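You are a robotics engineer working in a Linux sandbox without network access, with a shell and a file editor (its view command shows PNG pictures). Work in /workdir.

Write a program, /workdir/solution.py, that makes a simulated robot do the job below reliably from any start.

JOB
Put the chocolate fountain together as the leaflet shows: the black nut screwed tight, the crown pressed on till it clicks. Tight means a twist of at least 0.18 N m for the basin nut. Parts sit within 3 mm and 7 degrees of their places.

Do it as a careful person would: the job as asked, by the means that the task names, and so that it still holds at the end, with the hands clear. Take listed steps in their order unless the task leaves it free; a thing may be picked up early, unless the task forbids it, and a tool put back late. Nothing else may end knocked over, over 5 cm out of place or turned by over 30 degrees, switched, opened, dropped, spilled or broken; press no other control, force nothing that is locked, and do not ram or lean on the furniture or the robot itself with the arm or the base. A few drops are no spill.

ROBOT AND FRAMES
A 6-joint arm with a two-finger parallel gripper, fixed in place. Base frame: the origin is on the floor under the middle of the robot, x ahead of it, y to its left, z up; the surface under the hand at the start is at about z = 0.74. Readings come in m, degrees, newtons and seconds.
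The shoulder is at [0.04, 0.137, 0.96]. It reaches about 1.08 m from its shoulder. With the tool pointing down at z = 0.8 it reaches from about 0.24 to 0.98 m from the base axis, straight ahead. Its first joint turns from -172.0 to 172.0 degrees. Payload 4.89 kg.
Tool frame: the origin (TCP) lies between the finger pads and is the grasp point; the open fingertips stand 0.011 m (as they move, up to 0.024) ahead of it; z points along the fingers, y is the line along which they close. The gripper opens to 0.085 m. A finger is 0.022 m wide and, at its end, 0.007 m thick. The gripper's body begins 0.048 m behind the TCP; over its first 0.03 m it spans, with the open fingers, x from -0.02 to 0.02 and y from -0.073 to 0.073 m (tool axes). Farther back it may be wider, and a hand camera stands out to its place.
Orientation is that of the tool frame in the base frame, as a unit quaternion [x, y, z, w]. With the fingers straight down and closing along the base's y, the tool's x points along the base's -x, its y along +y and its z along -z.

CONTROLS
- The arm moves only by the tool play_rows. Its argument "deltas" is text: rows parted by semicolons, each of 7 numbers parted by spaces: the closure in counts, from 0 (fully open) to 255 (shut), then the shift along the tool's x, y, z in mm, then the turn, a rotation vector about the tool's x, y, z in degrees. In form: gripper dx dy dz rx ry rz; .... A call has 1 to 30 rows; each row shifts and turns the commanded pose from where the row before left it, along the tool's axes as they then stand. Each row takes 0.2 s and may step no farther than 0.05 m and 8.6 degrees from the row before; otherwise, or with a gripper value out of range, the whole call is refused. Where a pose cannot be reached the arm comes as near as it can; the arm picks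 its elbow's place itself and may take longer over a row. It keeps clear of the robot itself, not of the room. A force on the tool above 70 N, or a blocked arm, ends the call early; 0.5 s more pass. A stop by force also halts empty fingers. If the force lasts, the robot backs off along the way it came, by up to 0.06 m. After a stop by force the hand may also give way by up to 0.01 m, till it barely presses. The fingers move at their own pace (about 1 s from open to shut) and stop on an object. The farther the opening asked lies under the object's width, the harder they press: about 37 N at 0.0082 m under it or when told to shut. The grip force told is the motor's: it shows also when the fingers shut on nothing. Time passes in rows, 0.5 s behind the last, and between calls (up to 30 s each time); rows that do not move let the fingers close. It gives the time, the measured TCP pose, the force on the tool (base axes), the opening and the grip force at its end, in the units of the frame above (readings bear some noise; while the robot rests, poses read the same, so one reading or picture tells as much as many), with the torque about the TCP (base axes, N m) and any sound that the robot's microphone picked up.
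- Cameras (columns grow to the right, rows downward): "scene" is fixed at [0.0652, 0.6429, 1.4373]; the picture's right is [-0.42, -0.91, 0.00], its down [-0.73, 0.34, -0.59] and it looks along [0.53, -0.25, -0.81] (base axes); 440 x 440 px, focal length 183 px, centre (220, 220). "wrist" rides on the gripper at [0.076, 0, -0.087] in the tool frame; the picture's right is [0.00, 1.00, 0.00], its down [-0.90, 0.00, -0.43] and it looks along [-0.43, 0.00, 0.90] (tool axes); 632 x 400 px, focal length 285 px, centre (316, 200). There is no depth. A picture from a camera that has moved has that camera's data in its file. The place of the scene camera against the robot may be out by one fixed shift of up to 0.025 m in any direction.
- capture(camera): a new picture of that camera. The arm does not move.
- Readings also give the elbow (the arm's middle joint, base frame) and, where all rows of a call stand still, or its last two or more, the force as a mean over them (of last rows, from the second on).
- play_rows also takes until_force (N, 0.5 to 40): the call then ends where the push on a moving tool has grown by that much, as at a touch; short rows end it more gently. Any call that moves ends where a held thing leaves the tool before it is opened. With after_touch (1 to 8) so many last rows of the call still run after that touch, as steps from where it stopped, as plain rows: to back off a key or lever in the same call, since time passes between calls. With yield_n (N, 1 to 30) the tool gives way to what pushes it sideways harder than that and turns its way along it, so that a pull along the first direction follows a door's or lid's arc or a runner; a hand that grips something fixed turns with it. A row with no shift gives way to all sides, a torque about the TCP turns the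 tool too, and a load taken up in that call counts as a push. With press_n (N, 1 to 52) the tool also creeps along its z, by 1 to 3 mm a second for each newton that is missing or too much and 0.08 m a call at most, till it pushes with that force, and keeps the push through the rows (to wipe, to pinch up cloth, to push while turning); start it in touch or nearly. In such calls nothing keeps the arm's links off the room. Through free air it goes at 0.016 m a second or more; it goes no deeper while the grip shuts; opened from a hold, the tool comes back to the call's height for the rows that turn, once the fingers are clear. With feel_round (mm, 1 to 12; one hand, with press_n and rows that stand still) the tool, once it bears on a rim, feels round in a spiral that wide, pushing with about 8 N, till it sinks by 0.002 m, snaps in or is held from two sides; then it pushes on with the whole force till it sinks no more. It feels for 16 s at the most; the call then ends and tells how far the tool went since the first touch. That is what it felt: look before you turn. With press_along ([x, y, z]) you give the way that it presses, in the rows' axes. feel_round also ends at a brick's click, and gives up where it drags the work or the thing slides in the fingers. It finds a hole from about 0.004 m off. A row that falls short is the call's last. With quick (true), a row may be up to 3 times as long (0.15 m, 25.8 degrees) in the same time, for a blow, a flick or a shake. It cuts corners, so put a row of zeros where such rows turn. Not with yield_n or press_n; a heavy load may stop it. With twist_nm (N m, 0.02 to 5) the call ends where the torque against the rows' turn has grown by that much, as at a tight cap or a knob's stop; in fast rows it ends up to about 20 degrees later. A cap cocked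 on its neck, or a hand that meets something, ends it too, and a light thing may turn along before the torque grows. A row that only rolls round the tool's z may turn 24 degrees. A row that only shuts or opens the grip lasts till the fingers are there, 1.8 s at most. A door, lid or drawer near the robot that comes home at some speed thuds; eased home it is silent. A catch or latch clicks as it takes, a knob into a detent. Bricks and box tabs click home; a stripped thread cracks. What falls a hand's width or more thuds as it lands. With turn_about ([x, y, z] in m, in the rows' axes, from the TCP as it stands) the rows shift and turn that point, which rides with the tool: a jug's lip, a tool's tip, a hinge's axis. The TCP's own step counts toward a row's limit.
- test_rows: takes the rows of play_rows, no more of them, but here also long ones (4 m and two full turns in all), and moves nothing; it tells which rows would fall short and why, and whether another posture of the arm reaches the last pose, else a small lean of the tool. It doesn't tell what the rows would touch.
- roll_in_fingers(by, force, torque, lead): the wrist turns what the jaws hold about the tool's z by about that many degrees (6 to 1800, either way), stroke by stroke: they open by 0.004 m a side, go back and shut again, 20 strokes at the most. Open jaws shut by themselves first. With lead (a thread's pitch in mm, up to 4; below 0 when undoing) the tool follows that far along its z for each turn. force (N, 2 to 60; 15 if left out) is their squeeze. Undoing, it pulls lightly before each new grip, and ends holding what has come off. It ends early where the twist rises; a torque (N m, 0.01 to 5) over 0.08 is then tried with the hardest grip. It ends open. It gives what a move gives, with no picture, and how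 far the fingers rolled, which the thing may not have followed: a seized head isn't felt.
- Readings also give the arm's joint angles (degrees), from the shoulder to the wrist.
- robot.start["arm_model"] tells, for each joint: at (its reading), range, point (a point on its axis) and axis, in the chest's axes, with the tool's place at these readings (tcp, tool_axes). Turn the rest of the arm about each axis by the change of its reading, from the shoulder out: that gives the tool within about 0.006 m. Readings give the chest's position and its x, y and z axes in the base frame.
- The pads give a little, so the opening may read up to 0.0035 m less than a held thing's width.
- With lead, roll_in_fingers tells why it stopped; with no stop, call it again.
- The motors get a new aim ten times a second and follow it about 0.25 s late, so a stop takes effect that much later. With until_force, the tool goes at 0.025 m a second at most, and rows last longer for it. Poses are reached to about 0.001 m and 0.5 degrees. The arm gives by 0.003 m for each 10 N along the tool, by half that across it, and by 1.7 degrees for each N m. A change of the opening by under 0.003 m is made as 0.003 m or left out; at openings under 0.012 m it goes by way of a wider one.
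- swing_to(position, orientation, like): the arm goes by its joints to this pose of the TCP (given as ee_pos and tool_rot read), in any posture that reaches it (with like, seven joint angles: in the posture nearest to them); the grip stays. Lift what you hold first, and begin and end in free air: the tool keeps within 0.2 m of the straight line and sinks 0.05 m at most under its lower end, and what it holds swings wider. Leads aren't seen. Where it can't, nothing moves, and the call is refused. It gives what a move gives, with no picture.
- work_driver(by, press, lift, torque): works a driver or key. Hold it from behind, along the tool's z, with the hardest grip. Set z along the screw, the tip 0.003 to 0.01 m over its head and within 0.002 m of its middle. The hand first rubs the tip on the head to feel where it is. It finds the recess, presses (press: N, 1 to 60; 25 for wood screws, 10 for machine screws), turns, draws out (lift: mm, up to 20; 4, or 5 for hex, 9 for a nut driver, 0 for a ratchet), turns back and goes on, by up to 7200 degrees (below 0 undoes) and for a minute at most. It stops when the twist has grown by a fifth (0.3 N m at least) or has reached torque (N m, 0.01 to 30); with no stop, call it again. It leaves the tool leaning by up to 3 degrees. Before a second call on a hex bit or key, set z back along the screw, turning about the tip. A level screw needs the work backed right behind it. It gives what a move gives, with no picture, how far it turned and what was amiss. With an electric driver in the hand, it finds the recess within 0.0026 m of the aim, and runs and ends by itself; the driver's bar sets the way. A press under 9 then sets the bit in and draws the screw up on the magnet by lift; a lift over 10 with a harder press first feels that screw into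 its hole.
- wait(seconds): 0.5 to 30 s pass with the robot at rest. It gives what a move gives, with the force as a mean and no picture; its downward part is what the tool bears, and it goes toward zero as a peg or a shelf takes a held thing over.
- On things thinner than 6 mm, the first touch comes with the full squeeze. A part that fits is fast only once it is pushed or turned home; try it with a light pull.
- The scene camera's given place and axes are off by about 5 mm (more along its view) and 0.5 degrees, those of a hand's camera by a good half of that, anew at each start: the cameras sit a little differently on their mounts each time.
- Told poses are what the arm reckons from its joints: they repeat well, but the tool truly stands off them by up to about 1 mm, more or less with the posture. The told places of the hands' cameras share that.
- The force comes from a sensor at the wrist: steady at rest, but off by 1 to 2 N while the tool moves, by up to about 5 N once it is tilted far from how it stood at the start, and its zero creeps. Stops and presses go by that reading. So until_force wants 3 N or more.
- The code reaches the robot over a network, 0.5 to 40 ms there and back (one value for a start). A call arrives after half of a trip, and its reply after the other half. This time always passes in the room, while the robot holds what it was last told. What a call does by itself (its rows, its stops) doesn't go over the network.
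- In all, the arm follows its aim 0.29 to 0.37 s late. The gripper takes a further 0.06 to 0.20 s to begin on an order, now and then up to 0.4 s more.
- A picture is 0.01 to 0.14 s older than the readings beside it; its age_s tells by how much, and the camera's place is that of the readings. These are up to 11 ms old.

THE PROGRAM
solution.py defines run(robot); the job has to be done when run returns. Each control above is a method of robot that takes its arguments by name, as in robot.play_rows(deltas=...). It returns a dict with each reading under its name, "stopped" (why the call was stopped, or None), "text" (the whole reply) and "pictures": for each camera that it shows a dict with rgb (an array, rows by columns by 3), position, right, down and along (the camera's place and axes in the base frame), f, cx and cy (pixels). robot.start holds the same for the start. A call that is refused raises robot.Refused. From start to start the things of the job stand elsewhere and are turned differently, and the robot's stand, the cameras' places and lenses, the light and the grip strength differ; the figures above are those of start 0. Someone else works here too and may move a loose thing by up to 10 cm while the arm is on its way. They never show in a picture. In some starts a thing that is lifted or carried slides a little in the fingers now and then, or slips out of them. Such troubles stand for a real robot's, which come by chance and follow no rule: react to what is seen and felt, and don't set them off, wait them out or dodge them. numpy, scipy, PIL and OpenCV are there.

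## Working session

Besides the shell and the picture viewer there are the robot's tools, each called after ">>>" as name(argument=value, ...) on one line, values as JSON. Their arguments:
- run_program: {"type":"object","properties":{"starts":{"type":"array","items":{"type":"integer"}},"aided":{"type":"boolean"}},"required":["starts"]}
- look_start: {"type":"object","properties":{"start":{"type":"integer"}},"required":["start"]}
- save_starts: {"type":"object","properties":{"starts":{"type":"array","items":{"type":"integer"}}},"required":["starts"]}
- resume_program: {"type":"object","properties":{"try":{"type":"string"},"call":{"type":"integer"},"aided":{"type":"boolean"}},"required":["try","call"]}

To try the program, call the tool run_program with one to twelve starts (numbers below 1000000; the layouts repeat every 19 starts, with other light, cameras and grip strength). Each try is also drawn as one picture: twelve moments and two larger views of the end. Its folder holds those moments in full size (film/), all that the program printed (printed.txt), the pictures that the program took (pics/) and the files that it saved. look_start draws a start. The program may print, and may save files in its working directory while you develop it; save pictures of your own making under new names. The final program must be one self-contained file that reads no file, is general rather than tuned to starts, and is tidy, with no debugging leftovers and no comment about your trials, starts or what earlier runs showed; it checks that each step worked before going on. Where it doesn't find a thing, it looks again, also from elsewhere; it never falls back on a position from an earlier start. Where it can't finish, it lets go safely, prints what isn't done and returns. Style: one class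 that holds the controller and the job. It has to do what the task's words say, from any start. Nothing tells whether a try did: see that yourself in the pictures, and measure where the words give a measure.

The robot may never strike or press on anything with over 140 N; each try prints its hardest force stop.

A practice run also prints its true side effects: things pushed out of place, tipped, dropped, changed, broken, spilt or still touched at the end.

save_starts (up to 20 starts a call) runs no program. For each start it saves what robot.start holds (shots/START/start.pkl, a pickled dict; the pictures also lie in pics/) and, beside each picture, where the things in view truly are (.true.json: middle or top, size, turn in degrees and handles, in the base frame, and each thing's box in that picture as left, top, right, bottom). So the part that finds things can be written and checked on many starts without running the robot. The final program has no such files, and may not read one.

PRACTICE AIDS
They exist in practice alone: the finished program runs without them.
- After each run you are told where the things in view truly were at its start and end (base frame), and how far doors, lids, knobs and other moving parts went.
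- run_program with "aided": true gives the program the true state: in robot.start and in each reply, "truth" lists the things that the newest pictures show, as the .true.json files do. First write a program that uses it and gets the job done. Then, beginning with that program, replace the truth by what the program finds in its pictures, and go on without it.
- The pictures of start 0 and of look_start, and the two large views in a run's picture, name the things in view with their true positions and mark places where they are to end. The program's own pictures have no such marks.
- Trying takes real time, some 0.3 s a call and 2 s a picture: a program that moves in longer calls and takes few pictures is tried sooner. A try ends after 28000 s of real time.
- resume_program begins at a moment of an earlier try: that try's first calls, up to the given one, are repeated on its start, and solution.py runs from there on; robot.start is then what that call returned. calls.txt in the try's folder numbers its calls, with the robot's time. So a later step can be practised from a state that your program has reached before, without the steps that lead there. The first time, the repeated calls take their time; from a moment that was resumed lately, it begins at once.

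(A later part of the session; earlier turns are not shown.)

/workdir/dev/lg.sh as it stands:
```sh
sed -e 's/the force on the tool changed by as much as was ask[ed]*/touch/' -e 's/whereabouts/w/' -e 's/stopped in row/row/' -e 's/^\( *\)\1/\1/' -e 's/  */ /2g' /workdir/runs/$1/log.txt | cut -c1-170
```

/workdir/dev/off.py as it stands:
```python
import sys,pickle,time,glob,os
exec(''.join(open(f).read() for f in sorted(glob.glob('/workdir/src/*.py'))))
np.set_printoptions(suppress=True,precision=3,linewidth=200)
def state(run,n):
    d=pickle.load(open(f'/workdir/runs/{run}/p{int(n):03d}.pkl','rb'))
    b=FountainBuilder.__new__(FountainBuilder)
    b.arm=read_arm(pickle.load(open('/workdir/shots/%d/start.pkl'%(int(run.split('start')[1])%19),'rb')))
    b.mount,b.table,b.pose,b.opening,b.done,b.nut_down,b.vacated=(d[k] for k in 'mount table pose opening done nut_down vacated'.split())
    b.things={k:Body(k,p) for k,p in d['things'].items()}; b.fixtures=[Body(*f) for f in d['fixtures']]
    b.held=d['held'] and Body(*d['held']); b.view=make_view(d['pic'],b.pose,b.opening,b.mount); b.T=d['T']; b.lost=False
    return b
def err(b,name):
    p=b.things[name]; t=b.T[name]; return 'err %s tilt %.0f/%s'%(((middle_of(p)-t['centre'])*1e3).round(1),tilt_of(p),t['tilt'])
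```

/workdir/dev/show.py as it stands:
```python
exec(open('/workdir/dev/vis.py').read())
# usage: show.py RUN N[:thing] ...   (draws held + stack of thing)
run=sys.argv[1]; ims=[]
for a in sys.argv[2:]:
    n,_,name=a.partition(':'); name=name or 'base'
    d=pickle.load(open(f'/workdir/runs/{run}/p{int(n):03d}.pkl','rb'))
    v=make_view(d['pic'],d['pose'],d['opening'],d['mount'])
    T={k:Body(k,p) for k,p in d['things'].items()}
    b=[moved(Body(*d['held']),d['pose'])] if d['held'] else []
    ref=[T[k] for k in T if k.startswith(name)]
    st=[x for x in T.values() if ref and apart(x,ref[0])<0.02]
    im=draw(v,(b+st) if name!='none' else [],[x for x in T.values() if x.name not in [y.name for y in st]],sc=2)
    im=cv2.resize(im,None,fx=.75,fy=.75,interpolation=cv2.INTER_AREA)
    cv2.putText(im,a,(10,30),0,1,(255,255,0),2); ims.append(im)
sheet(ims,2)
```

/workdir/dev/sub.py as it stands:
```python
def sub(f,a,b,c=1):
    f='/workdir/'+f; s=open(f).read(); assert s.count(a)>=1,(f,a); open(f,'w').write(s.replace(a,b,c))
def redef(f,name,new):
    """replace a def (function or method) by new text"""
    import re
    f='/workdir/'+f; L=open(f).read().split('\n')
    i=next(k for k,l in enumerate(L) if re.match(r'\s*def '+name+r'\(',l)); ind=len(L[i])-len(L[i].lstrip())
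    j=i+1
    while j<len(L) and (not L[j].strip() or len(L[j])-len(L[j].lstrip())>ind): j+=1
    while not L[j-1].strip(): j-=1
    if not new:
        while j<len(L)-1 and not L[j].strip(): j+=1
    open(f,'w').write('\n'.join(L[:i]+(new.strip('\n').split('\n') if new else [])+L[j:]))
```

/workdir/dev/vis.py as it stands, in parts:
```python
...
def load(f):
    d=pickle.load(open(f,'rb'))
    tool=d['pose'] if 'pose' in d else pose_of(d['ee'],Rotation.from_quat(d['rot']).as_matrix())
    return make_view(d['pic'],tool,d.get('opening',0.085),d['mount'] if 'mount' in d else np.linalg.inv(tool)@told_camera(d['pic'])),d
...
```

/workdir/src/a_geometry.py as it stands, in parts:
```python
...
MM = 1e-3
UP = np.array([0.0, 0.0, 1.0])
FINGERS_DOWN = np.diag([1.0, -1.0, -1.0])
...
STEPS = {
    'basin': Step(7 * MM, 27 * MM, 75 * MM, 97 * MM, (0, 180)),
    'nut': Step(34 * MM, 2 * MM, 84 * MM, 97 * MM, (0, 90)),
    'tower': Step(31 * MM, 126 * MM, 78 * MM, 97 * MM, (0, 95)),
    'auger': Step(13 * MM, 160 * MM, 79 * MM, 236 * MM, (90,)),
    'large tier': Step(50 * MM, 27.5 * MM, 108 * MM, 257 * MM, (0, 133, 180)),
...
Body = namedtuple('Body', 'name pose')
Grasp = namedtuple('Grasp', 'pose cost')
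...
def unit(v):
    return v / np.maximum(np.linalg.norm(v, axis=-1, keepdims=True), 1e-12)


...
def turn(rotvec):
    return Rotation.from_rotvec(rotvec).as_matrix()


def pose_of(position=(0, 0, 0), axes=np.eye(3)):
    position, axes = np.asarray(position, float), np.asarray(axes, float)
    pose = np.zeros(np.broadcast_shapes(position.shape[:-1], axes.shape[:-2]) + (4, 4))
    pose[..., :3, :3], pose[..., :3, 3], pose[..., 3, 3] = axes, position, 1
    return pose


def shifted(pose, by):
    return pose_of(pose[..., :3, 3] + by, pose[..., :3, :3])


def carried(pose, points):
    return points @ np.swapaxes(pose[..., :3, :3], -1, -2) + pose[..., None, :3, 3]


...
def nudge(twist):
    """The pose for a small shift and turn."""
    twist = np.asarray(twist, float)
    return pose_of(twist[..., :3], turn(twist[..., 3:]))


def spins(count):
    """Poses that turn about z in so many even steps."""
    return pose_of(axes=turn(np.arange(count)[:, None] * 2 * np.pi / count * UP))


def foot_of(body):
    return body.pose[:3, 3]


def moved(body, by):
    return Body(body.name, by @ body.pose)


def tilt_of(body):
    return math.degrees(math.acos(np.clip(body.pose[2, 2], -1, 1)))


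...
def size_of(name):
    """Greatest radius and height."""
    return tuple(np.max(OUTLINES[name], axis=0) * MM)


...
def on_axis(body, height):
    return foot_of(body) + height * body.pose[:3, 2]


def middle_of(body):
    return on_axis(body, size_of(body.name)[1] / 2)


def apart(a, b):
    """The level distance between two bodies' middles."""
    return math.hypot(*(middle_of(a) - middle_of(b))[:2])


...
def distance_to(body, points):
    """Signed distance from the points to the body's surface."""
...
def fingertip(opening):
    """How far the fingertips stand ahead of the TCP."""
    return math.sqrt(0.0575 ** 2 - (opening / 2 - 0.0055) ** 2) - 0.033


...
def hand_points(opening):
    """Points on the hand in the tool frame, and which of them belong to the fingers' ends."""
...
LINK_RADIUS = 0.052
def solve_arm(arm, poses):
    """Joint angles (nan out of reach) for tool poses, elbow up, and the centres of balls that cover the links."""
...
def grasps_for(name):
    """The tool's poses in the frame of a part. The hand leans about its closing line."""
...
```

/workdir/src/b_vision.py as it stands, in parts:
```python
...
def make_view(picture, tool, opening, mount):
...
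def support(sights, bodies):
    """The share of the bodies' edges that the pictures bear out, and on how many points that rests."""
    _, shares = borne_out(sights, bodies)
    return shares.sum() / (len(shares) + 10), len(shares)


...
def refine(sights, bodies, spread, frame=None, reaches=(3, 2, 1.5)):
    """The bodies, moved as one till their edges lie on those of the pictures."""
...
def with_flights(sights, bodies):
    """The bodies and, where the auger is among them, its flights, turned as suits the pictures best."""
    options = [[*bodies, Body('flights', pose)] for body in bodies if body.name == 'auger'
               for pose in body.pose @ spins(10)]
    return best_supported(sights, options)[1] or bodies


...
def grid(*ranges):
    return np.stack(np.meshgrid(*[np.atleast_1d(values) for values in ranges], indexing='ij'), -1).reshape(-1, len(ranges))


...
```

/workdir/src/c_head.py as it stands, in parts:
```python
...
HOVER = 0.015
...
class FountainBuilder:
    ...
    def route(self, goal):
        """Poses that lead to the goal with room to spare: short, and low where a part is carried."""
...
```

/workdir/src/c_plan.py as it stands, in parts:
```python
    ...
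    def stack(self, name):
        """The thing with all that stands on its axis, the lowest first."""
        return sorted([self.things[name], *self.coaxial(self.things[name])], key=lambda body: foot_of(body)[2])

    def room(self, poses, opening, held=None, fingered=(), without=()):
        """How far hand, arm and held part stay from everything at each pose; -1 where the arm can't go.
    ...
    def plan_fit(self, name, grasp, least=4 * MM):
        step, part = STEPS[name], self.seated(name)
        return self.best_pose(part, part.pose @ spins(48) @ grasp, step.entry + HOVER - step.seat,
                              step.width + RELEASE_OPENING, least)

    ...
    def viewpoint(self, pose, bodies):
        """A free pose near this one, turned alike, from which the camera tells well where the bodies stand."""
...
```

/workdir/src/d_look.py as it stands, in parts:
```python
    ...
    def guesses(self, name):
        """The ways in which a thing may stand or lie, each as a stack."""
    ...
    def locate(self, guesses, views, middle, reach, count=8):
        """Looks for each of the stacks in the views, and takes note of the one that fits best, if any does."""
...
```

```bash
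cd /workdir && export OMP_NUM_THREADS=1 && bash dev/lg.sh 019_start10 | sed -n '/install auger/,$p' | head -70; echo ------; bash dev/lg.sh 019_start16 | sed -n '/install crown/,$p' | head -40; python3 dev/odd.py 019_start17 019_start18
```

```text
install auger c107 t283
 pick auger c107 t283
  choose_grasp lean 20 
   locate p38 auger False 
  w p38 auger there 0.54/148 err[ 0.2 -0.1 -1. ] 
   locate p39 auger False 
  w p39 auger there 0.50/151 err[ 0.2 -0.1 -1. ] 
  w p40 auger there 0.63/204 err[-0.1 0.1 -1.2] 
 put_on auger c118 t305
  w p41 base there 0.50/313 err[ 0.1 1. -1.1] | g0.44 d2.3 a0.2 rel[ 1.3 0.9 171.1] err[ 2.1 1.5 -0.9] tilt 0/0 
  w p42 base there 0.49/312 err[ 0.4 0.9 -1.1] | g0.49 d2.4 a0.3 rel[ 1.1 0.3 170.5] err[ 3.4 3. -2.5] tilt 1/0 
  lower auger c122 t315
    ! c125 row 17: touch F [-0.8, 1.2, 0.5] Tz -0.07 gap 0.0123
   w p43 base there 0.57/549 err[ 0.1 0.1 -0.9] | g0.00 d0.0 a0.0 rel[ 0.5 1.4 -0.9] err[ 2.9 2.3 -2.8] tilt 0/1 
   -> True
  -> True
  w p44 base there 0.59/315 err[-0.3 0.2 -0. ] 
 measure_seat auger False 0.52/33 lost False err[0.2 0. 2.9] tilt 0/0 
 pick auger c130 t334
  choose_grasp lean 0 
  w p45 auger there 0.51/409 err[0.6 0.5 1.9] 
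  w p46 auger there 0.52/411 err[0.8 0.5 1.9] 
  w p47 auger there 0.55/609 err[0.8 0.3 2. ] 
 put_on auger c142 t363
  w p48 base there 0.47/385 err[ 0.1 0.7 -1. ] | g0.40 d18.5 a19.3 rel[ 26.2 24.6 186.9] err[ 4.4 4. 11.8] tilt 19/0 
   locate p49 tower False 
  w p49 base there 0.32/380 err[ 0.1 0.7 -1. ] | g0.56 d15.4 a6.3 rel[ 18.1 18.6 160.4] err[19. 19.5 -3.1] tilt 6/19 
  lower auger c146 t370
    ! c148 row 15: touch F [-0.2, 1.5, 1.2] Tz 0.07 gap 0.0123
   w p50 base there 0.51/393 err[ 0.8 0.5 -1.1] | g0.45 d0.6 a0.5 rel[-2.9 -0.2 5.2] err[17.4 18.5 -5.8] tilt 1/26 
    ! c151 row 4: touch F [0.7, 1.0, 1.4] Tz 0.01 gap 0.0123
   w p51 base there 0.51/398 err[ 0.5 0.3 -1.1] | g0.36 d0.0 a0.0 rel[-1.5 -0.6 5.1] err[17. 19.1 -5. ] tilt 0/25 
    ! c154 row 4: touch F [-0.1, 1.3, 1.4] Tz 0.05 gap 0.0123
   w p52 base there 0.48/405 err[ 0.5 0.1 -1. ] | g0.38 d0.6 a0.3 rel[-1.2 0.1 5.6] err[16.4 18.3 -4.5] tilt 0/25 
    ! c157 row 4: touch F [0.1, 0.8, 1.4] Tz 0.03 gap 0.0123
   w p53 base there 0.49/410 err[ 0.6 0.5 -1.1] | g0.40 d0.6 a0.1 rel[-1.3 0.7 6. ] err[16.5 19.2 -4.1] tilt 0/25 
   -> True
  -> True
  ! c160 None thud F [0.3, 1.0, 0.3] Tz 0.02 gap 0.0276
  w p54 base there 0.60/345 err[ 0.3 -0.3 -1. ] 
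 measure_seat auger False 0.31/17 lost False err[111.7 124.2 147.9] tilt 1/90 
 pick auger c163 t402
  choose_grasp lean 0 
  w p55 auger there 0.50/408 err[112.8 125. 147.9] 
  w p56 auger there 0.52/409 err[112.3 124.6 147.9] 
  w p57 auger there 0.63/637 err[112.2 124.8 148.6] 
   ! c174 row 1: the held thing left the tool; the commanded pose is F [0.1, -0.1, 1.1] Tz 0.0 gap 0.0
  choose_grasp lean 0 
  w p58 auger there 0.50/408 err[113. 125.5 147.9] 
  w p59 auger there 0.50/408 err[113. 125. 147.9] 
  w p60 auger there 0.57/633 err[112.5 124.8 148.9] 
  choose_grasp lean 0 
  w p61 auger there 0.49/406 err[113.3 124.9 147.9] 
  w p62 auger there 0.49/407 err[112.6 124.7 147.9] 
  w p63 auger there 0.58/637 err[112.8 124.5 148.9] 
   ! c200 row 1: the held thing left the tool; the commanded pose is F [0.1, -0.2, 1.8] Tz 0.0 gap 0.0
  choose_grasp lean 0 
  w p64 auger there 0.49/408 err[112.2 125. 147.9] 
  w p65 auger there 0.50/408 err[112.9 124.7 147.9] 
  w p66 auger there 0.56/633 err[112.5 124.8 149. ] 
  choose_grasp lean 0 
  w p67 auger there 0.50/408 err[113. 124.5 147.9] 
  w p68 auger there 0.50/408 err[112.9 125. 147.9] 
  w p69 auger there 0.57/633 err[112.8 124.7 148.1] 
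  choose_grasp lean 0 
  w p70 auger there 0.49/409 err[113.2 124.5 147.9] 
  w p71 auger there 0.50/408 err[113.2 124.9 147.9] 
  w p72 auger there 0.55/630 err[112. 124.7 148. ] 
  EXC pick RuntimeError('the auger could not be taken')
 pick auger c241 t571
------
install crown c195 t439
 pick crown c195 t439
  choose_grasp lean 0 
  w p64 crown there 0.85/328 err[ 0. -0.1 -0.8] 
  w p65 crown there 0.84/328 err[ 0.1 -0.2 -0.8] 
  w p66 crown there 0.89/407 err[-0. -0.1 -0.6] 
 put_on crown c206 t456
   ! c207 row 12: the held thing left the tool; the commanded pose is thud F [-0.3, 0.5, 0.2] Tz 0.0 gap 0.0055
  EXC put_on RuntimeError('the crown slipped out of the fingers')
 find_lost crown c207 t464
  search crown c209 t468
   locate p67 crown True err[-0.7 -1.9 -0.6] tilt 0/0 
 pick crown c211 t469
   EXC choose_grasp RuntimeError('no room to take the crown')
  EXC pick RuntimeError('no room to take the crown')
 pick crown c211 t469
   EXC choose_grasp RuntimeError('no room to take the crown')
  EXC pick RuntimeError('no room to take the crown')
 pick crown c211 t469
   EXC choose_grasp RuntimeError('no room to take the crown')
  EXC pick RuntimeError('no room to take the crown')
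 pick crown c211 t469
   EXC choose_grasp RuntimeError('no room to take the crown')
  EXC pick RuntimeError('no room to take the crown')
 pick crown c211 t469
   EXC choose_grasp RuntimeError('no room to take the crown')
  EXC pick RuntimeError('no room to take the crown')
 pick crown c211 t469
   EXC choose_grasp RuntimeError('no room to take the crown')
  EXC pick RuntimeError('no room to take the crown')
 pick crown c211 t469
   EXC choose_grasp RuntimeError('no room to take the crown')
  EXC pick RuntimeError('no room to take the crown')
 pick crown c211 t469
   EXC choose_grasp RuntimeError('no room to take the crown')
  EXC pick RuntimeError('no room to take the crown')
 pick crown c211 t469
   EXC choose_grasp RuntimeError('no room to take the crown')
  EXC pick RuntimeError('no room to take the crown')
 pick crown c211 t469
019_start17 END c226 t518 [' 8
 [basin] locate p12 basin True err[ 0.5 -0.6 0.4] tilt 0/0
 [basin] w p12 basin moved 0.80/304 err[ 0.5 -0.6 0.4]
 [basin] w p13 basin moved 0.57/378 err[ 0.1 -0.9 1.6]
019_start18 END c219 t501 [' 8
 [auger] w p40 base there 0.65/368 err[ 0.7 -0.1 -1.6] | g0.58 d0.5 a0.2 rel[ -0. -0.7 171.9] err[ 1. 0.6 -3.7] tilt 0/0
```

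View /workdir/runs/019_start10/film.png

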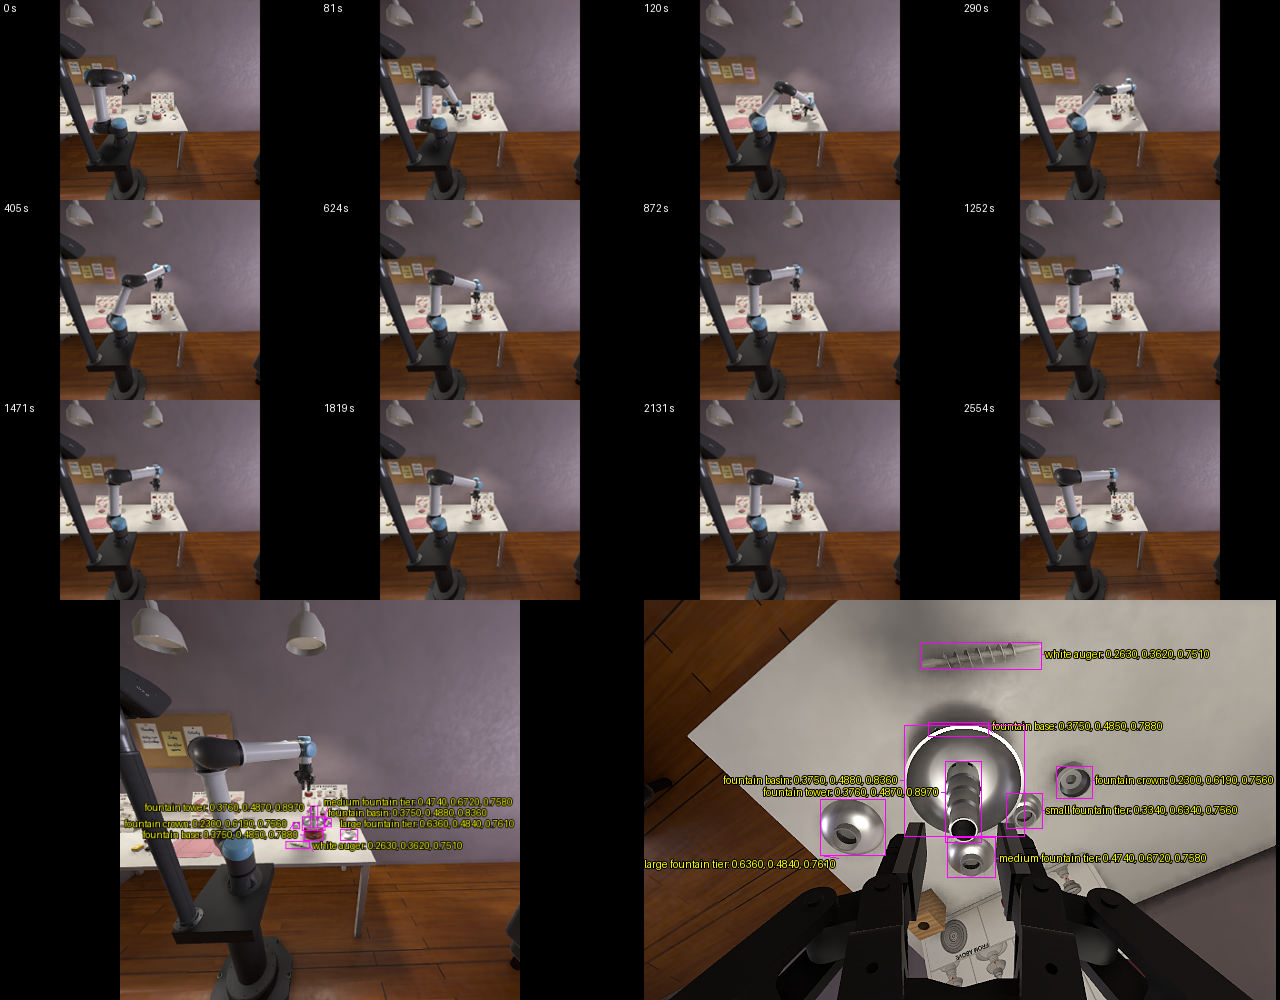

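```bash
cd /workdir && export OMP_NUM_THREADS=1 && python3 dev/show.py 019_start10 41 44 48 49 && cat > dev/t12.py <<'E'
exec(open('/workdir/dev/off.py').read())
b=state('019_start16',67)
print(b.locate(b.guesses('crown'),[b.view],b.pose[:3,3],.35), err(b,'crown'))
c=b.things['crown']
for f in b.fixtures: print(f.name,foot_of(f),f.pose[:3,1],distance_to(f,middle_of(c)))
for k,t in b.things.items(): print(k,apart(t,c))
for g in grasps_for('crown')[:13]:
    poses=c.pose@spins(48)@g.pose
    r=b.room(poses,.076,None,['crown'],['crown']); 
    fx=b.fixtures; b.fixtures=[]; r2=b.room(poses,.076,None,['crown'],['crown']); b.fixtures=fx
    print(g.cost,r.max(),r2.max())
E
python3 dev/t12.py
```

```text
True err [-0.7 -1.9 -0.6] tilt 0/0
leaflet [0.461 0.89  0.739] [-0.005  1.     0.   ] 0.029958206327466125
leaflet [-0.361  0.713  0.739] [0.002 1.    0.   ] 0.5097627856670841
wall [0.46  1.08  0.739] [-0.005  1.     0.   ] 0.2153026354905799
base 0.20809582480534514
stand 0.3182849196533574
basin 0.20809582480534514
nut 0.20809582480534514
tower 0.20809582480534514
auger 0.20809582480534514
large tier 0.20809582480534514
medium tier 0.20809582480534514
small tier 0.20809582480534514
crown 0.0
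0.0 -0.030520927950739858 -0.030520927950739858
0.2222222222222222 -0.01013896017687016 -0.007558132380247114
0.4444444444444444 -0.0072517066081127235 0.006112064545558828
0.6666666666666666 -0.006678071996215472 0.0219667504826394
0.8444444444444444 -0.007598872154951093 0.033673518766035575
1.0 -0.009293469041365705 0.0203659057272495
1.1555555555555554 -0.00952699899255891 0.004675923828310502
1.3333333333333333 -0.013199582176041003 -0.013199582176041003
0.3333333333333333 -0.01013896017687016 -0.007558132380247114
0.6666666666666666 -0.0072517066081127235 0.006112064545558828
1.0 -0.006678071996215472 0.0219667504826394
1.5 -0.009293469041365705 0.03278682684187817
2.066666666666667 -0.004394263106464008 0.02039640512429186
```

View /workdir/dev/m.png

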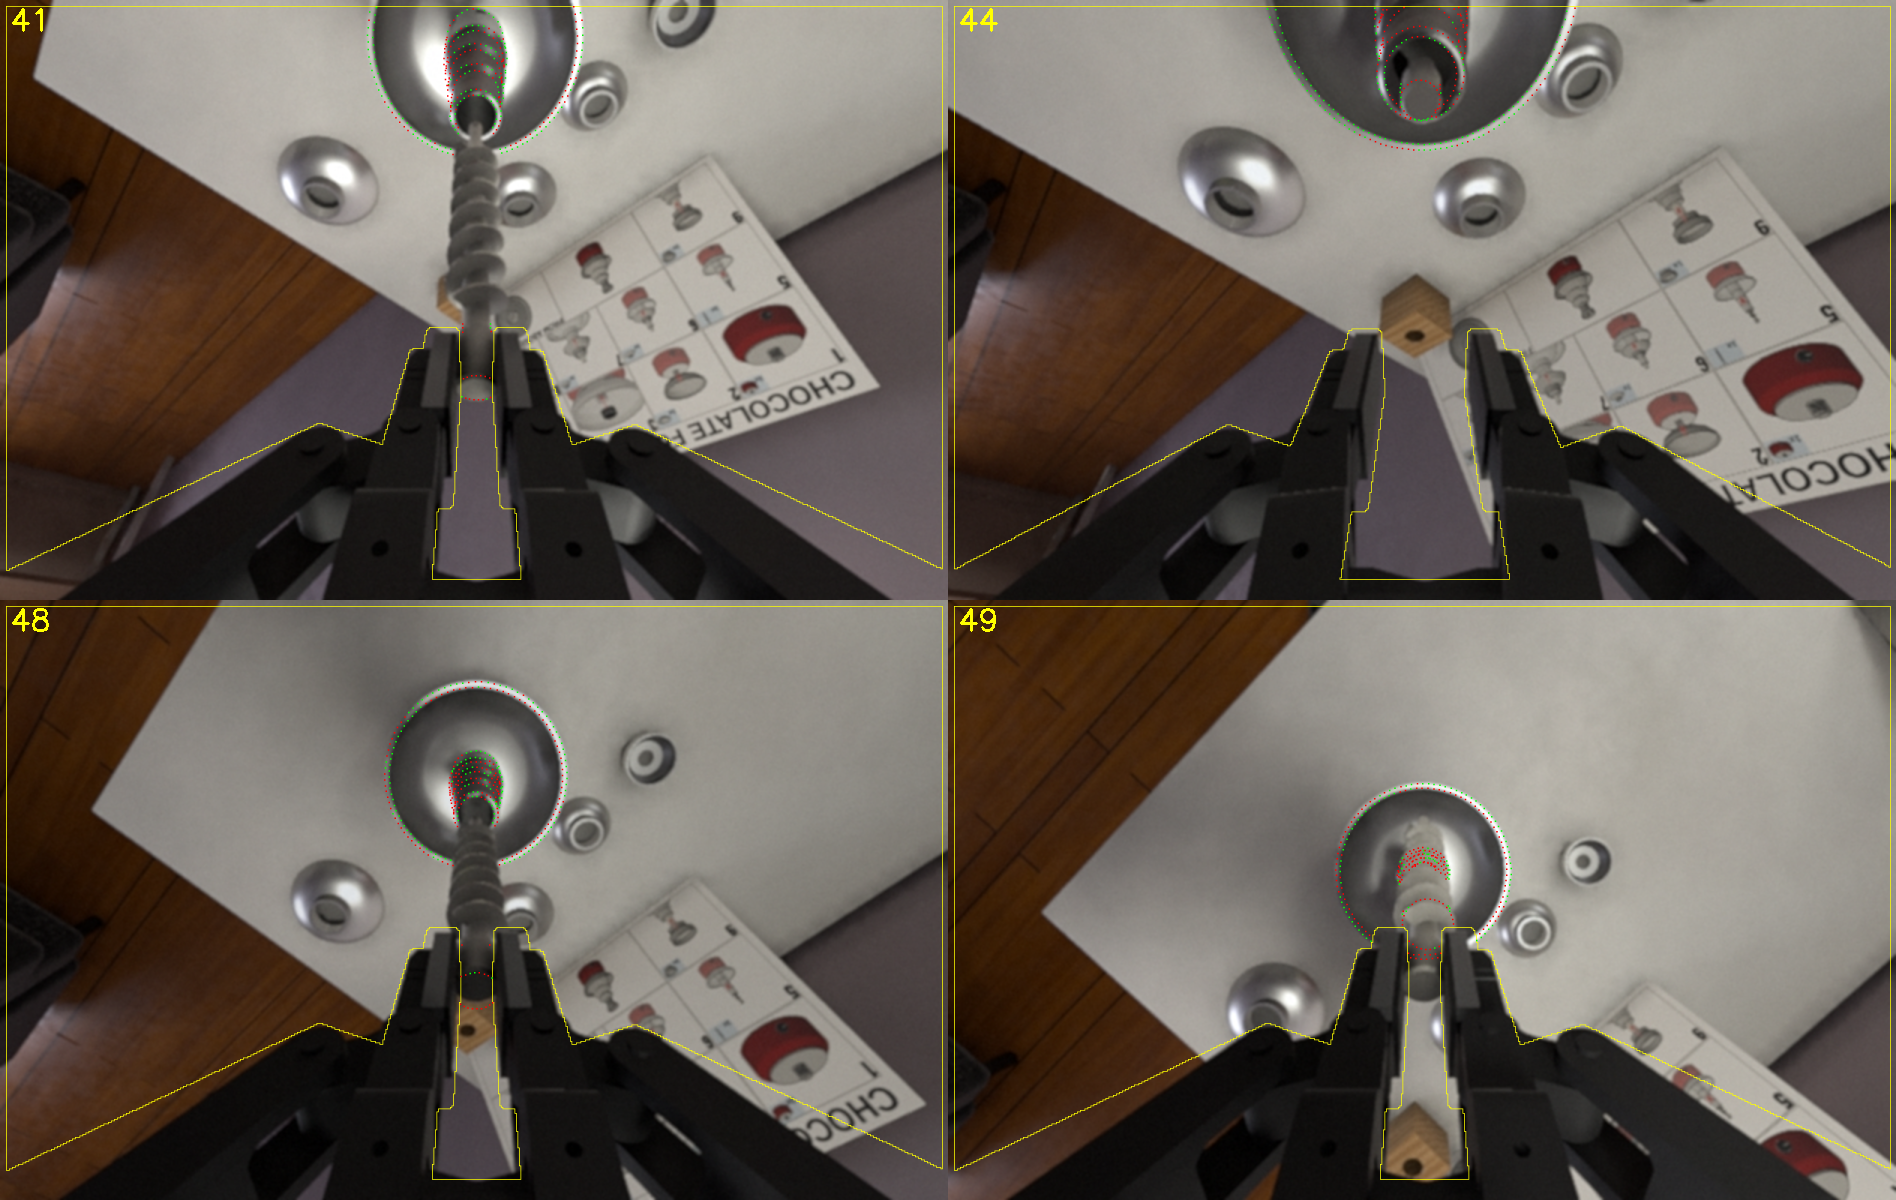

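```bash
cd /workdir && export OMP_NUM_THREADS=1 && cat > dev/t13.py <<'E'
exec(open('/workdir/dev/off.py').read())
# true in-hand slides: first view after each pick
for run in sorted(glob.glob('/workdir/runs/01[6-9]*')):
    prev=None
    for f in sorted(glob.glob(run+'/p*.pkl'))[:130]:
        d=pickle.load(open(f,'rb'))
        h=d['held']
        if h and not prev and h[0] in d['T']:
            b=moved(Body(*h),d['pose']); t=d['T'][h[0]]
            e=(t['centre']-middle_of(b))@d['pose'][:3,:3]*1e3
            if np.linalg.norm(e)>(4.5 if h[0]!='basin' else 7) or abs(t['tilt']-tilt_of(b))>2.5: print(run[-11:],f[-8:-4],h[0],'tool',e.round(1),'world',((t['centre']-middle_of(b))*1e3).round(1),'tilt %.0f/%s'%(tilt_of(b),t['tilt']))
        prev=h
print(t)
E
python3 dev/t13.py
```

```text
/017_start5 p017 basin tool [4.2 1.8 2.4] world [-3.3 -2.9 -2.7] tilt 0/3
/018_start8 p015 basin tool [-7.3  1.1 -1.3] world [5.3 5.1 1.4] tilt 0/3
/018_start8 p067 crown tool [-0.5  0.9  8.8] world [-0.3  1.  -8.8] tilt 0/0
/018_start9 p036 tower tool [ 0.5  0.9 15.3] world [ -0.9   0.4 -15.3] tilt 0/0
019_start10 p017 basin tool [7.8 0.1 0.4] world [-4.8 -6.2 -0.4] tilt 0/0
{'name': 'fountain crown', 'centre': [0.347, 0.492, 0.988], 'size': [0.056, 0.056, 0.032], 'yaw': -126.0, 'tilt': 0, 'foot_top_z': [0.972, 1.004]}
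```

```bash
cd /workdir && export OMP_NUM_THREADS=1 && cat > dev/t14.py <<'E'
exec(open('/workdir/dev/off.py').read())
import re
def views(pat):
    for run in sorted(glob.glob('/workdir/runs/'+pat)):
        prev=None
        for f in sorted(glob.glob(run+'/p*.pkl'))[:56]:
            d=pickle.load(open(f,'rb')); h=d['held']
            if h and h[0]=='auger' and not prev: yield run.split('/')[-1],int(f[-7:-4]),d
            prev=h
if __name__=='__main__':
  for run,n,d in views('01[6-9]*'):
    v=make_view(d['pic'],d['pose'],d['opening'],d['mount']); part=moved(Body(*d['held']),d['pose'])
    others=[Body(k,p) for k,p in d['things'].items()]; sights=[(v,others)]
    pinch=on_axis(part,.168); axis=part.pose[:3,2]; across=unit(np.cross(d['pose'][:3,1],axis))
    frame=pose_of(pinch,np.column_stack([across,np.cross(axis,across),axis]))
    row=[]
    for a in (-15,-10,-6,-3,0,3,6,10,15):
        p=moved(part,frame@nudge([0,0,0,0,math.radians(a),0])@np.linalg.inv(frame))
        fit=refine(sights,with_flights(sights,[p]),[MM,.5*MM,3*MM,.01,.01,.3],frame)
        s,c=support(sights,fit); row.append('%.2f/%d'%(s,c))
    print(run,n,*row,flush=True)
E
python3 dev/t14.py
```

```text
016_start4 40 0.19/156 0.25/165 0.34/173 0.51/176 0.62/172 0.38/179 0.28/172 0.24/164 0.29/150
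017_start1 42 0.10/179 0.18/187 0.24/175 0.44/171 0.61/157 0.47/149 0.29/141 0.26/137 0.23/134
017_start2 39 0.16/164 0.27/175 0.39/182 0.39/181 0.55/182 0.35/179 0.25/177 0.21/164 0.22/155
017_start3 43 0.20/151 0.31/156 0.38/158 0.46/160 0.64/165 0.45/160 0.38/163 0.34/169 0.28/173
017_start5 41 0.27/127 0.39/134 0.42/144 0.47/146 0.52/145 0.37/144 0.37/145 0.27/155 0.31/157
017_start6 41 0.24/159 0.34/163 0.40/168 0.44/171 0.70/167 0.45/168 0.29/169 0.26/177 0.22/172
017_start7 43 0.27/148 0.31/160 0.41/160 0.49/160 0.62/161 0.40/159 0.33/165 0.31/167 0.25/174
018_start11 39 0.24/150 0.30/154 0.37/157 0.45/162 0.65/159 0.39/158 0.35/161 0.30/165 0.23/166
018_start12 39 0.28/161 0.34/162 0.36/166 0.44/168 0.67/168 0.41/168 0.29/172 0.24/174 0.19/184
018_start13 39 0.30/130 0.39/138 0.48/143 0.52/144 0.61/142 0.42/142 0.43/147 0.39/153 0.40/162
018_start14 39 0.27/153 0.33/163 0.41/167 0.48/165 0.71/166 0.50/163 0.29/168 0.30/172 0.27/173
018_start15 39 0.28/153 0.33/153 0.39/159 0.44/158 0.64/159 0.44/155 0.32/160 0.25/169 0.22/172
018_start16 40 0.31/150 0.35/158 0.44/159 0.48/164 0.71/161 0.45/161 0.29/165 0.25/174 0.25/169
018_start8 39 0.35/147 0.35/156 0.45/159 0.51/163 0.64/160 0.49/158 0.36/160 0.33/163 0.25/171
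018_start9 43 0.21/157 0.28/151 0.34/166 0.41/168 0.53/163 0.34/161 0.30/165 0.26/169 0.24/175
019_start10 41 0.21/149 0.28/157 0.32/158 0.35/157 0.42/154 0.29/156 0.27/157 0.23/164 0.18/171
019_start10 48 0.20/124 0.35/127 0.37/130 0.39/137 0.36/143 0.23/141 0.22/145 0.21/151 0.19/161
019_start16 39 0.22/156 0.33/164 0.40/161 0.46/168 0.71/163 0.47/165 0.29/170 0.27/175 0.24/170
019_start17 41 0.16/145 0.26/155 0.34/159 0.35/163 0.53/156 0.28/157 0.26/157 0.26/163 0.24/168
019_start18 39 0.28/136 0.38/146 0.42/147 0.44/152 0.57/152 0.39/155 0.34/153 0.28/157 0.26/169
```

```bash
cd /workdir && export OMP_NUM_THREADS=1 && grep -n -E "^ *(20[5-9]) " runs/019_start16/calls.txt | cut -c1-300; cat > dev/t15.py <<'E'
exec(open('/workdir/dev/off.py').read())
b=state('019_start16',66)
part=b.things.pop('crown'); b.held=moved(part,np.linalg.inv(b.pose)); b.opening=.055; b.pose=shifted(b.pose,.04*UP)
fit=b.plan_fit('crown',np.linalg.inv(b.held.pose),MM); st=STEPS['crown']
hover=shifted(fit[1],(st.entry+HOVER-st.seat)*UP)
r=b.route(b.viewpoint(hover,b.stack('base')))
print(r[:,:3,3])
E
python3 dev/t15.py; ls runs/019_start16/
```

```text
205:205 453.7 s play_rows
206:206 455.5 s play_rows
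207:207 464.1 s play_rows
208:208 466.1 s play_rows
209:209 467.6 s play_rows
[[0.08  0.82  0.821]
 [0.093 0.808 0.835]
 [0.106 0.795 0.849]
 [0.119 0.782 0.863]
 [0.131 0.769 0.877]
 [0.143 0.756 0.892]
 [0.166 0.758 0.903]
 [0.189 0.76  0.915]
 [0.212 0.762 0.927]
 [0.235 0.763 0.938]
 [0.258 0.762 0.95 ]
 [0.281 0.762 0.962]
 [0.305 0.76  0.973]
 [0.329 0.758 0.985]
 [0.352 0.755 0.997]
 [0.376 0.751 1.008]
 [0.4   0.747 1.02 ]
 [0.412 0.731 1.013]
 [0.424 0.715 1.006]
 [0.435 0.699 0.998]]
calls.txt
film
film.png
log.txt
p001.pkl
p002.pkl
p003.pkl
p004.pkl
p005.pkl
p006.pkl
p007.pkl
p008.pkl
p009.pkl
p010.pkl
p011.pkl
p012.pkl
p013.pkl
p014.pkl
p015.pkl
p016.pkl
p017.pkl
p018.pkl
p019.pkl
p020.pkl
p021.pkl
p022.pkl
p023.pkl
p024.pkl
p025.pkl
p026.pkl
p027.pkl
p028.pkl
p029.pkl
p030.pkl
p031.pkl
p032.pkl
p033.pkl
p034.pkl
p035.pkl
p036.pkl
p037.pkl
p038.pkl
p039.pkl
p040.pkl
p041.pkl
p042.pkl
p043.pkl
p044.pkl
p045.pkl
p046.pkl
p047.pkl
p048.pkl
p049.pkl
p050.pkl
p051.pkl
p052.pkl
p053.pkl
p054.pkl
p055.pkl
p056.pkl
p057.pkl
p058.pkl
p059.pkl
p060.pkl
p061.pkl
p062.pkl
p063.pkl
p064.pkl
p065.pkl
p066.pkl
p067.pkl
pics
printed.txt
solution.py
```

```bash
cd /workdir && export OMP_NUM_THREADS=1 && cat > dev/e1.py <<'E'
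exec(open('/workdir/dev/sub.py').read())
redef('src/a_geometry.py','grasps_for','''
def grasps_for(name, every=False):
    """The tool's poses in the frame of a part: the usual ones or, for a tight spot, `every` one.

    The hand leans about its closing line, and the part may sit off the middle of the pads.
    """
    step = STEPS[name]
    tip = fingertip(step.width)

    def from_above(lean, tips, aside=None):
        axes = turn([0, math.radians(lean), 0]) @ FINGERS_DOWN
        position = -axes @ [np.clip(lean / 45, -1, 1) * 7 * MM if aside is None else aside, 0, tip]
        position[2] = tips - (axes @ [np.sign(lean) * 11 * MM, 0, tip])[2]
        return pose_of(position, axes)

    if name == 'basin':
        leaning = [turn([-side * math.radians(9), 0, 0]) @ FINGERS_DOWN for side in (-1, 1)]
        return [Grasp(pose_of([0, side * 78.5 * MM, step.tips] - tip * axes[:, 2], axes), 0)
                for side, axes in zip((-1, 1), leaning)]
    choices = [(lean, None) for lean in (0, 10, 20, 30, 38, 45, 52, 60, -10, -20, -30, -45, -62)]
    if every:
        choices = grid(np.arange(-70, 71, 5), [-8 * MM, 0, 8 * MM])
    grasps = [Grasp(from_above(lean, step.tips, aside), abs(lean) / (45 if lean > 0 else 30))
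              for lean, aside in choices]
    if name == 'crown':
        upside_down = pose_of(size_of(name)[1] * UP, FINGERS_DOWN)
        grasps += [Grasp(upside_down @ from_above(lean, 1.5 * MM), (180 - abs(lean)) / 10)
                   for lean in (-70, -62, -52, 52, -40, 40)]
    return grasps
''')
E
python3 dev/e1.py; cat > dev/t12.py <<'E'
exec(open('/workdir/dev/off.py').read())
b=state('019_start16',67)
print(b.locate(b.guesses('crown'),[b.view],b.pose[:3,3],.35), err(b,'crown'))
c=b.things['crown']
for op in (.076,.066):
  R=[]
  for g in grasps_for('crown',True)[:87]:
    poses=c.pose@spins(48)@g.pose
    r=b.room(poses,op,None,['crown'],['crown']); R.append(r.max())
  print((np.array(R).reshape(-1,3).T*1e3).round().astype(int))
E
python3 dev/t12.py
```

```text
True err [-0.7 -1.9 -0.6] tilt 0/0
[[-25  -5  -5  -8 -10  -9  -8  -7  -8  -8  -9  -9 -12 -24 -28 -16  -4  -4  -3  -4  -3  -2  -3  -7  -7  -4 -13 -25 -38]
 [-25  -3  -3  -6  -8  -8  -5  -5  -5  -6  -6  -7  -9 -20 -31 -20  -9  -7  -6  -6  -5  -5  -5  -8  -8  -6 -13 -25 -38]
 [-25  -2  -1  -4  -7  -7  -3  -2  -3  -4  -3  -4  -4 -16 -28 -24 -12  -9  -9  -8  -8  -7  -8  -9 -10  -8 -13 -25 -38]]
[[-25  -3  -4  -7  -8  -7  -7  -5  -5  -6  -7  -8 -12 -24 -28 -16  -3  -2  -3  -2  -1   0  -3  -4  -5  -3 -13 -25 -38]
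 [-25  -1  -2  -6  -6  -6  -5  -2  -3  -4  -4  -5  -8 -20 -31 -20  -8  -5  -4  -4  -3  -2  -5  -6  -6  -6 -13 -25 -38]
 [-25   0   0  -3  -5  -4  -3   0  -1  -2  -3  -2  -3 -16 -28 -24 -12  -8  -7  -6  -5  -5  -7  -7  -8  -7 -13 -25 -38]]
```

```bash
cd /workdir && export OMP_NUM_THREADS=1 && cat > dev/t12.py <<'E'
exec(open('/workdir/dev/off.py').read())
b=state('019_start16',67)
print(b.locate(b.guesses('crown'),[b.view],b.pose[:3,3],.35), err(b,'crown'))
c=b.things['crown']
G=grasps_for('crown',True)[:87]
for i in (8,14,20,26,32,51,57,63,69,75):
    g=G[i]; poses=c.pose@spins(48)@g.pose
    r=b.room(poses,.066,None,['crown'],['crown']); p=poses[r.argmax()]
    local,ends=hand_points(.066); pts=carried(p,local); j,balls=solve_arm(b.arm,p)
    d=distance_to(b.fixtures[0],pts); da=distance_to(b.fixtures[0],balls)-LINK_RADIUS
    f=np.min([distance_to(t,balls) for k,t in b.things.items() if k!='crown'],0)-LINK_RADIUS
    fh=np.min([distance_to(t,pts) for k,t in b.things.items() if k!='crown'],0)
    print(i//3*5-70,'%.0f'%(r.max()*1e3),'z',p[:3,2],'leaf hand %.0f'%(d.min()*1e3),local[d.argmin()]*1e3,'leaf arm %.0f #%d'%(da.min()*1e3,da.argmin()),'things arm %.0f #%d hand %.0f'%(f.min()*1e3,f.argmin(),fh.min()*1e3))
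E
python3 dev/t12.py; python3 dev/show.py 019_start16 67:none; python3 - <<'E'
import json,glob
for f in glob.glob('/workdir/shots/16/pics/*wrist*.true.json')+glob.glob('/workdir/shots/16/pics/*scene*.true.json'):
    for t in json.load(open(f)):
        if 'fountain' not in t['name'] and 'pink' not in t['name']: print({k:v for k,v in t.items() if k!='box'})
E
```

```text
True err [-0.7 -1.9 -0.6] tilt 0/0
-60 0 z [ 0.75   0.433 -0.5  ] leaf hand 1 [-11.    -40.5    17.498] leaf arm 87 #21 things arm 3 #8 hand 46
-50 -5 z [ 0.74   0.198 -0.643] leaf hand -5 [-11.    -40.5    17.498] leaf arm 64 #21 things arm -3 #8 hand 58
-40 -3 z [ 0.594  0.246 -0.766] leaf hand -1 [-11.    -40.5    17.498] leaf arm 80 #21 things arm -3 #8 hand 46
-30 -1 z [-0.462  0.191 -0.866] leaf hand -1 [11.    40.5   17.498] leaf arm 81 #21 things arm 1 #14 hand 27
-20 -3 z [-0.316  0.131 -0.94 ] leaf hand -3 [11.    40.5   17.498] leaf arm 77 #21 things arm 8 #11 hand 30
15 -2 z [-0.224  0.129 -0.966] leaf hand -2 [-11.    -40.5    17.498] leaf arm 79 #21 things arm -2 #11 hand 33
25 -2 z [-0.39   0.162 -0.906] leaf hand -2 [-11.    -40.5    17.498] leaf arm 79 #21 things arm 4 #14 hand 28
35 -0 z [-0.53   0.219 -0.819] leaf hand -0 [ 11.    -40.5    17.498] leaf arm 81 #21 things arm 2 #14 hand 27
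45 -4 z [ 0.683  0.183 -0.707] leaf hand -4 [11.    40.5   17.498] leaf arm 66 #21 things arm -0 #8 hand 55
55 -3 z [ 0.757  0.313 -0.574] leaf hand -2 [11.    40.5   17.498] leaf arm 76 #21 things arm -3 #8 hand 52Traceback (most recent call last):
  File "<stdin>", line 4, in <module>
TypeError: string indices must be integers, not 'str'
```

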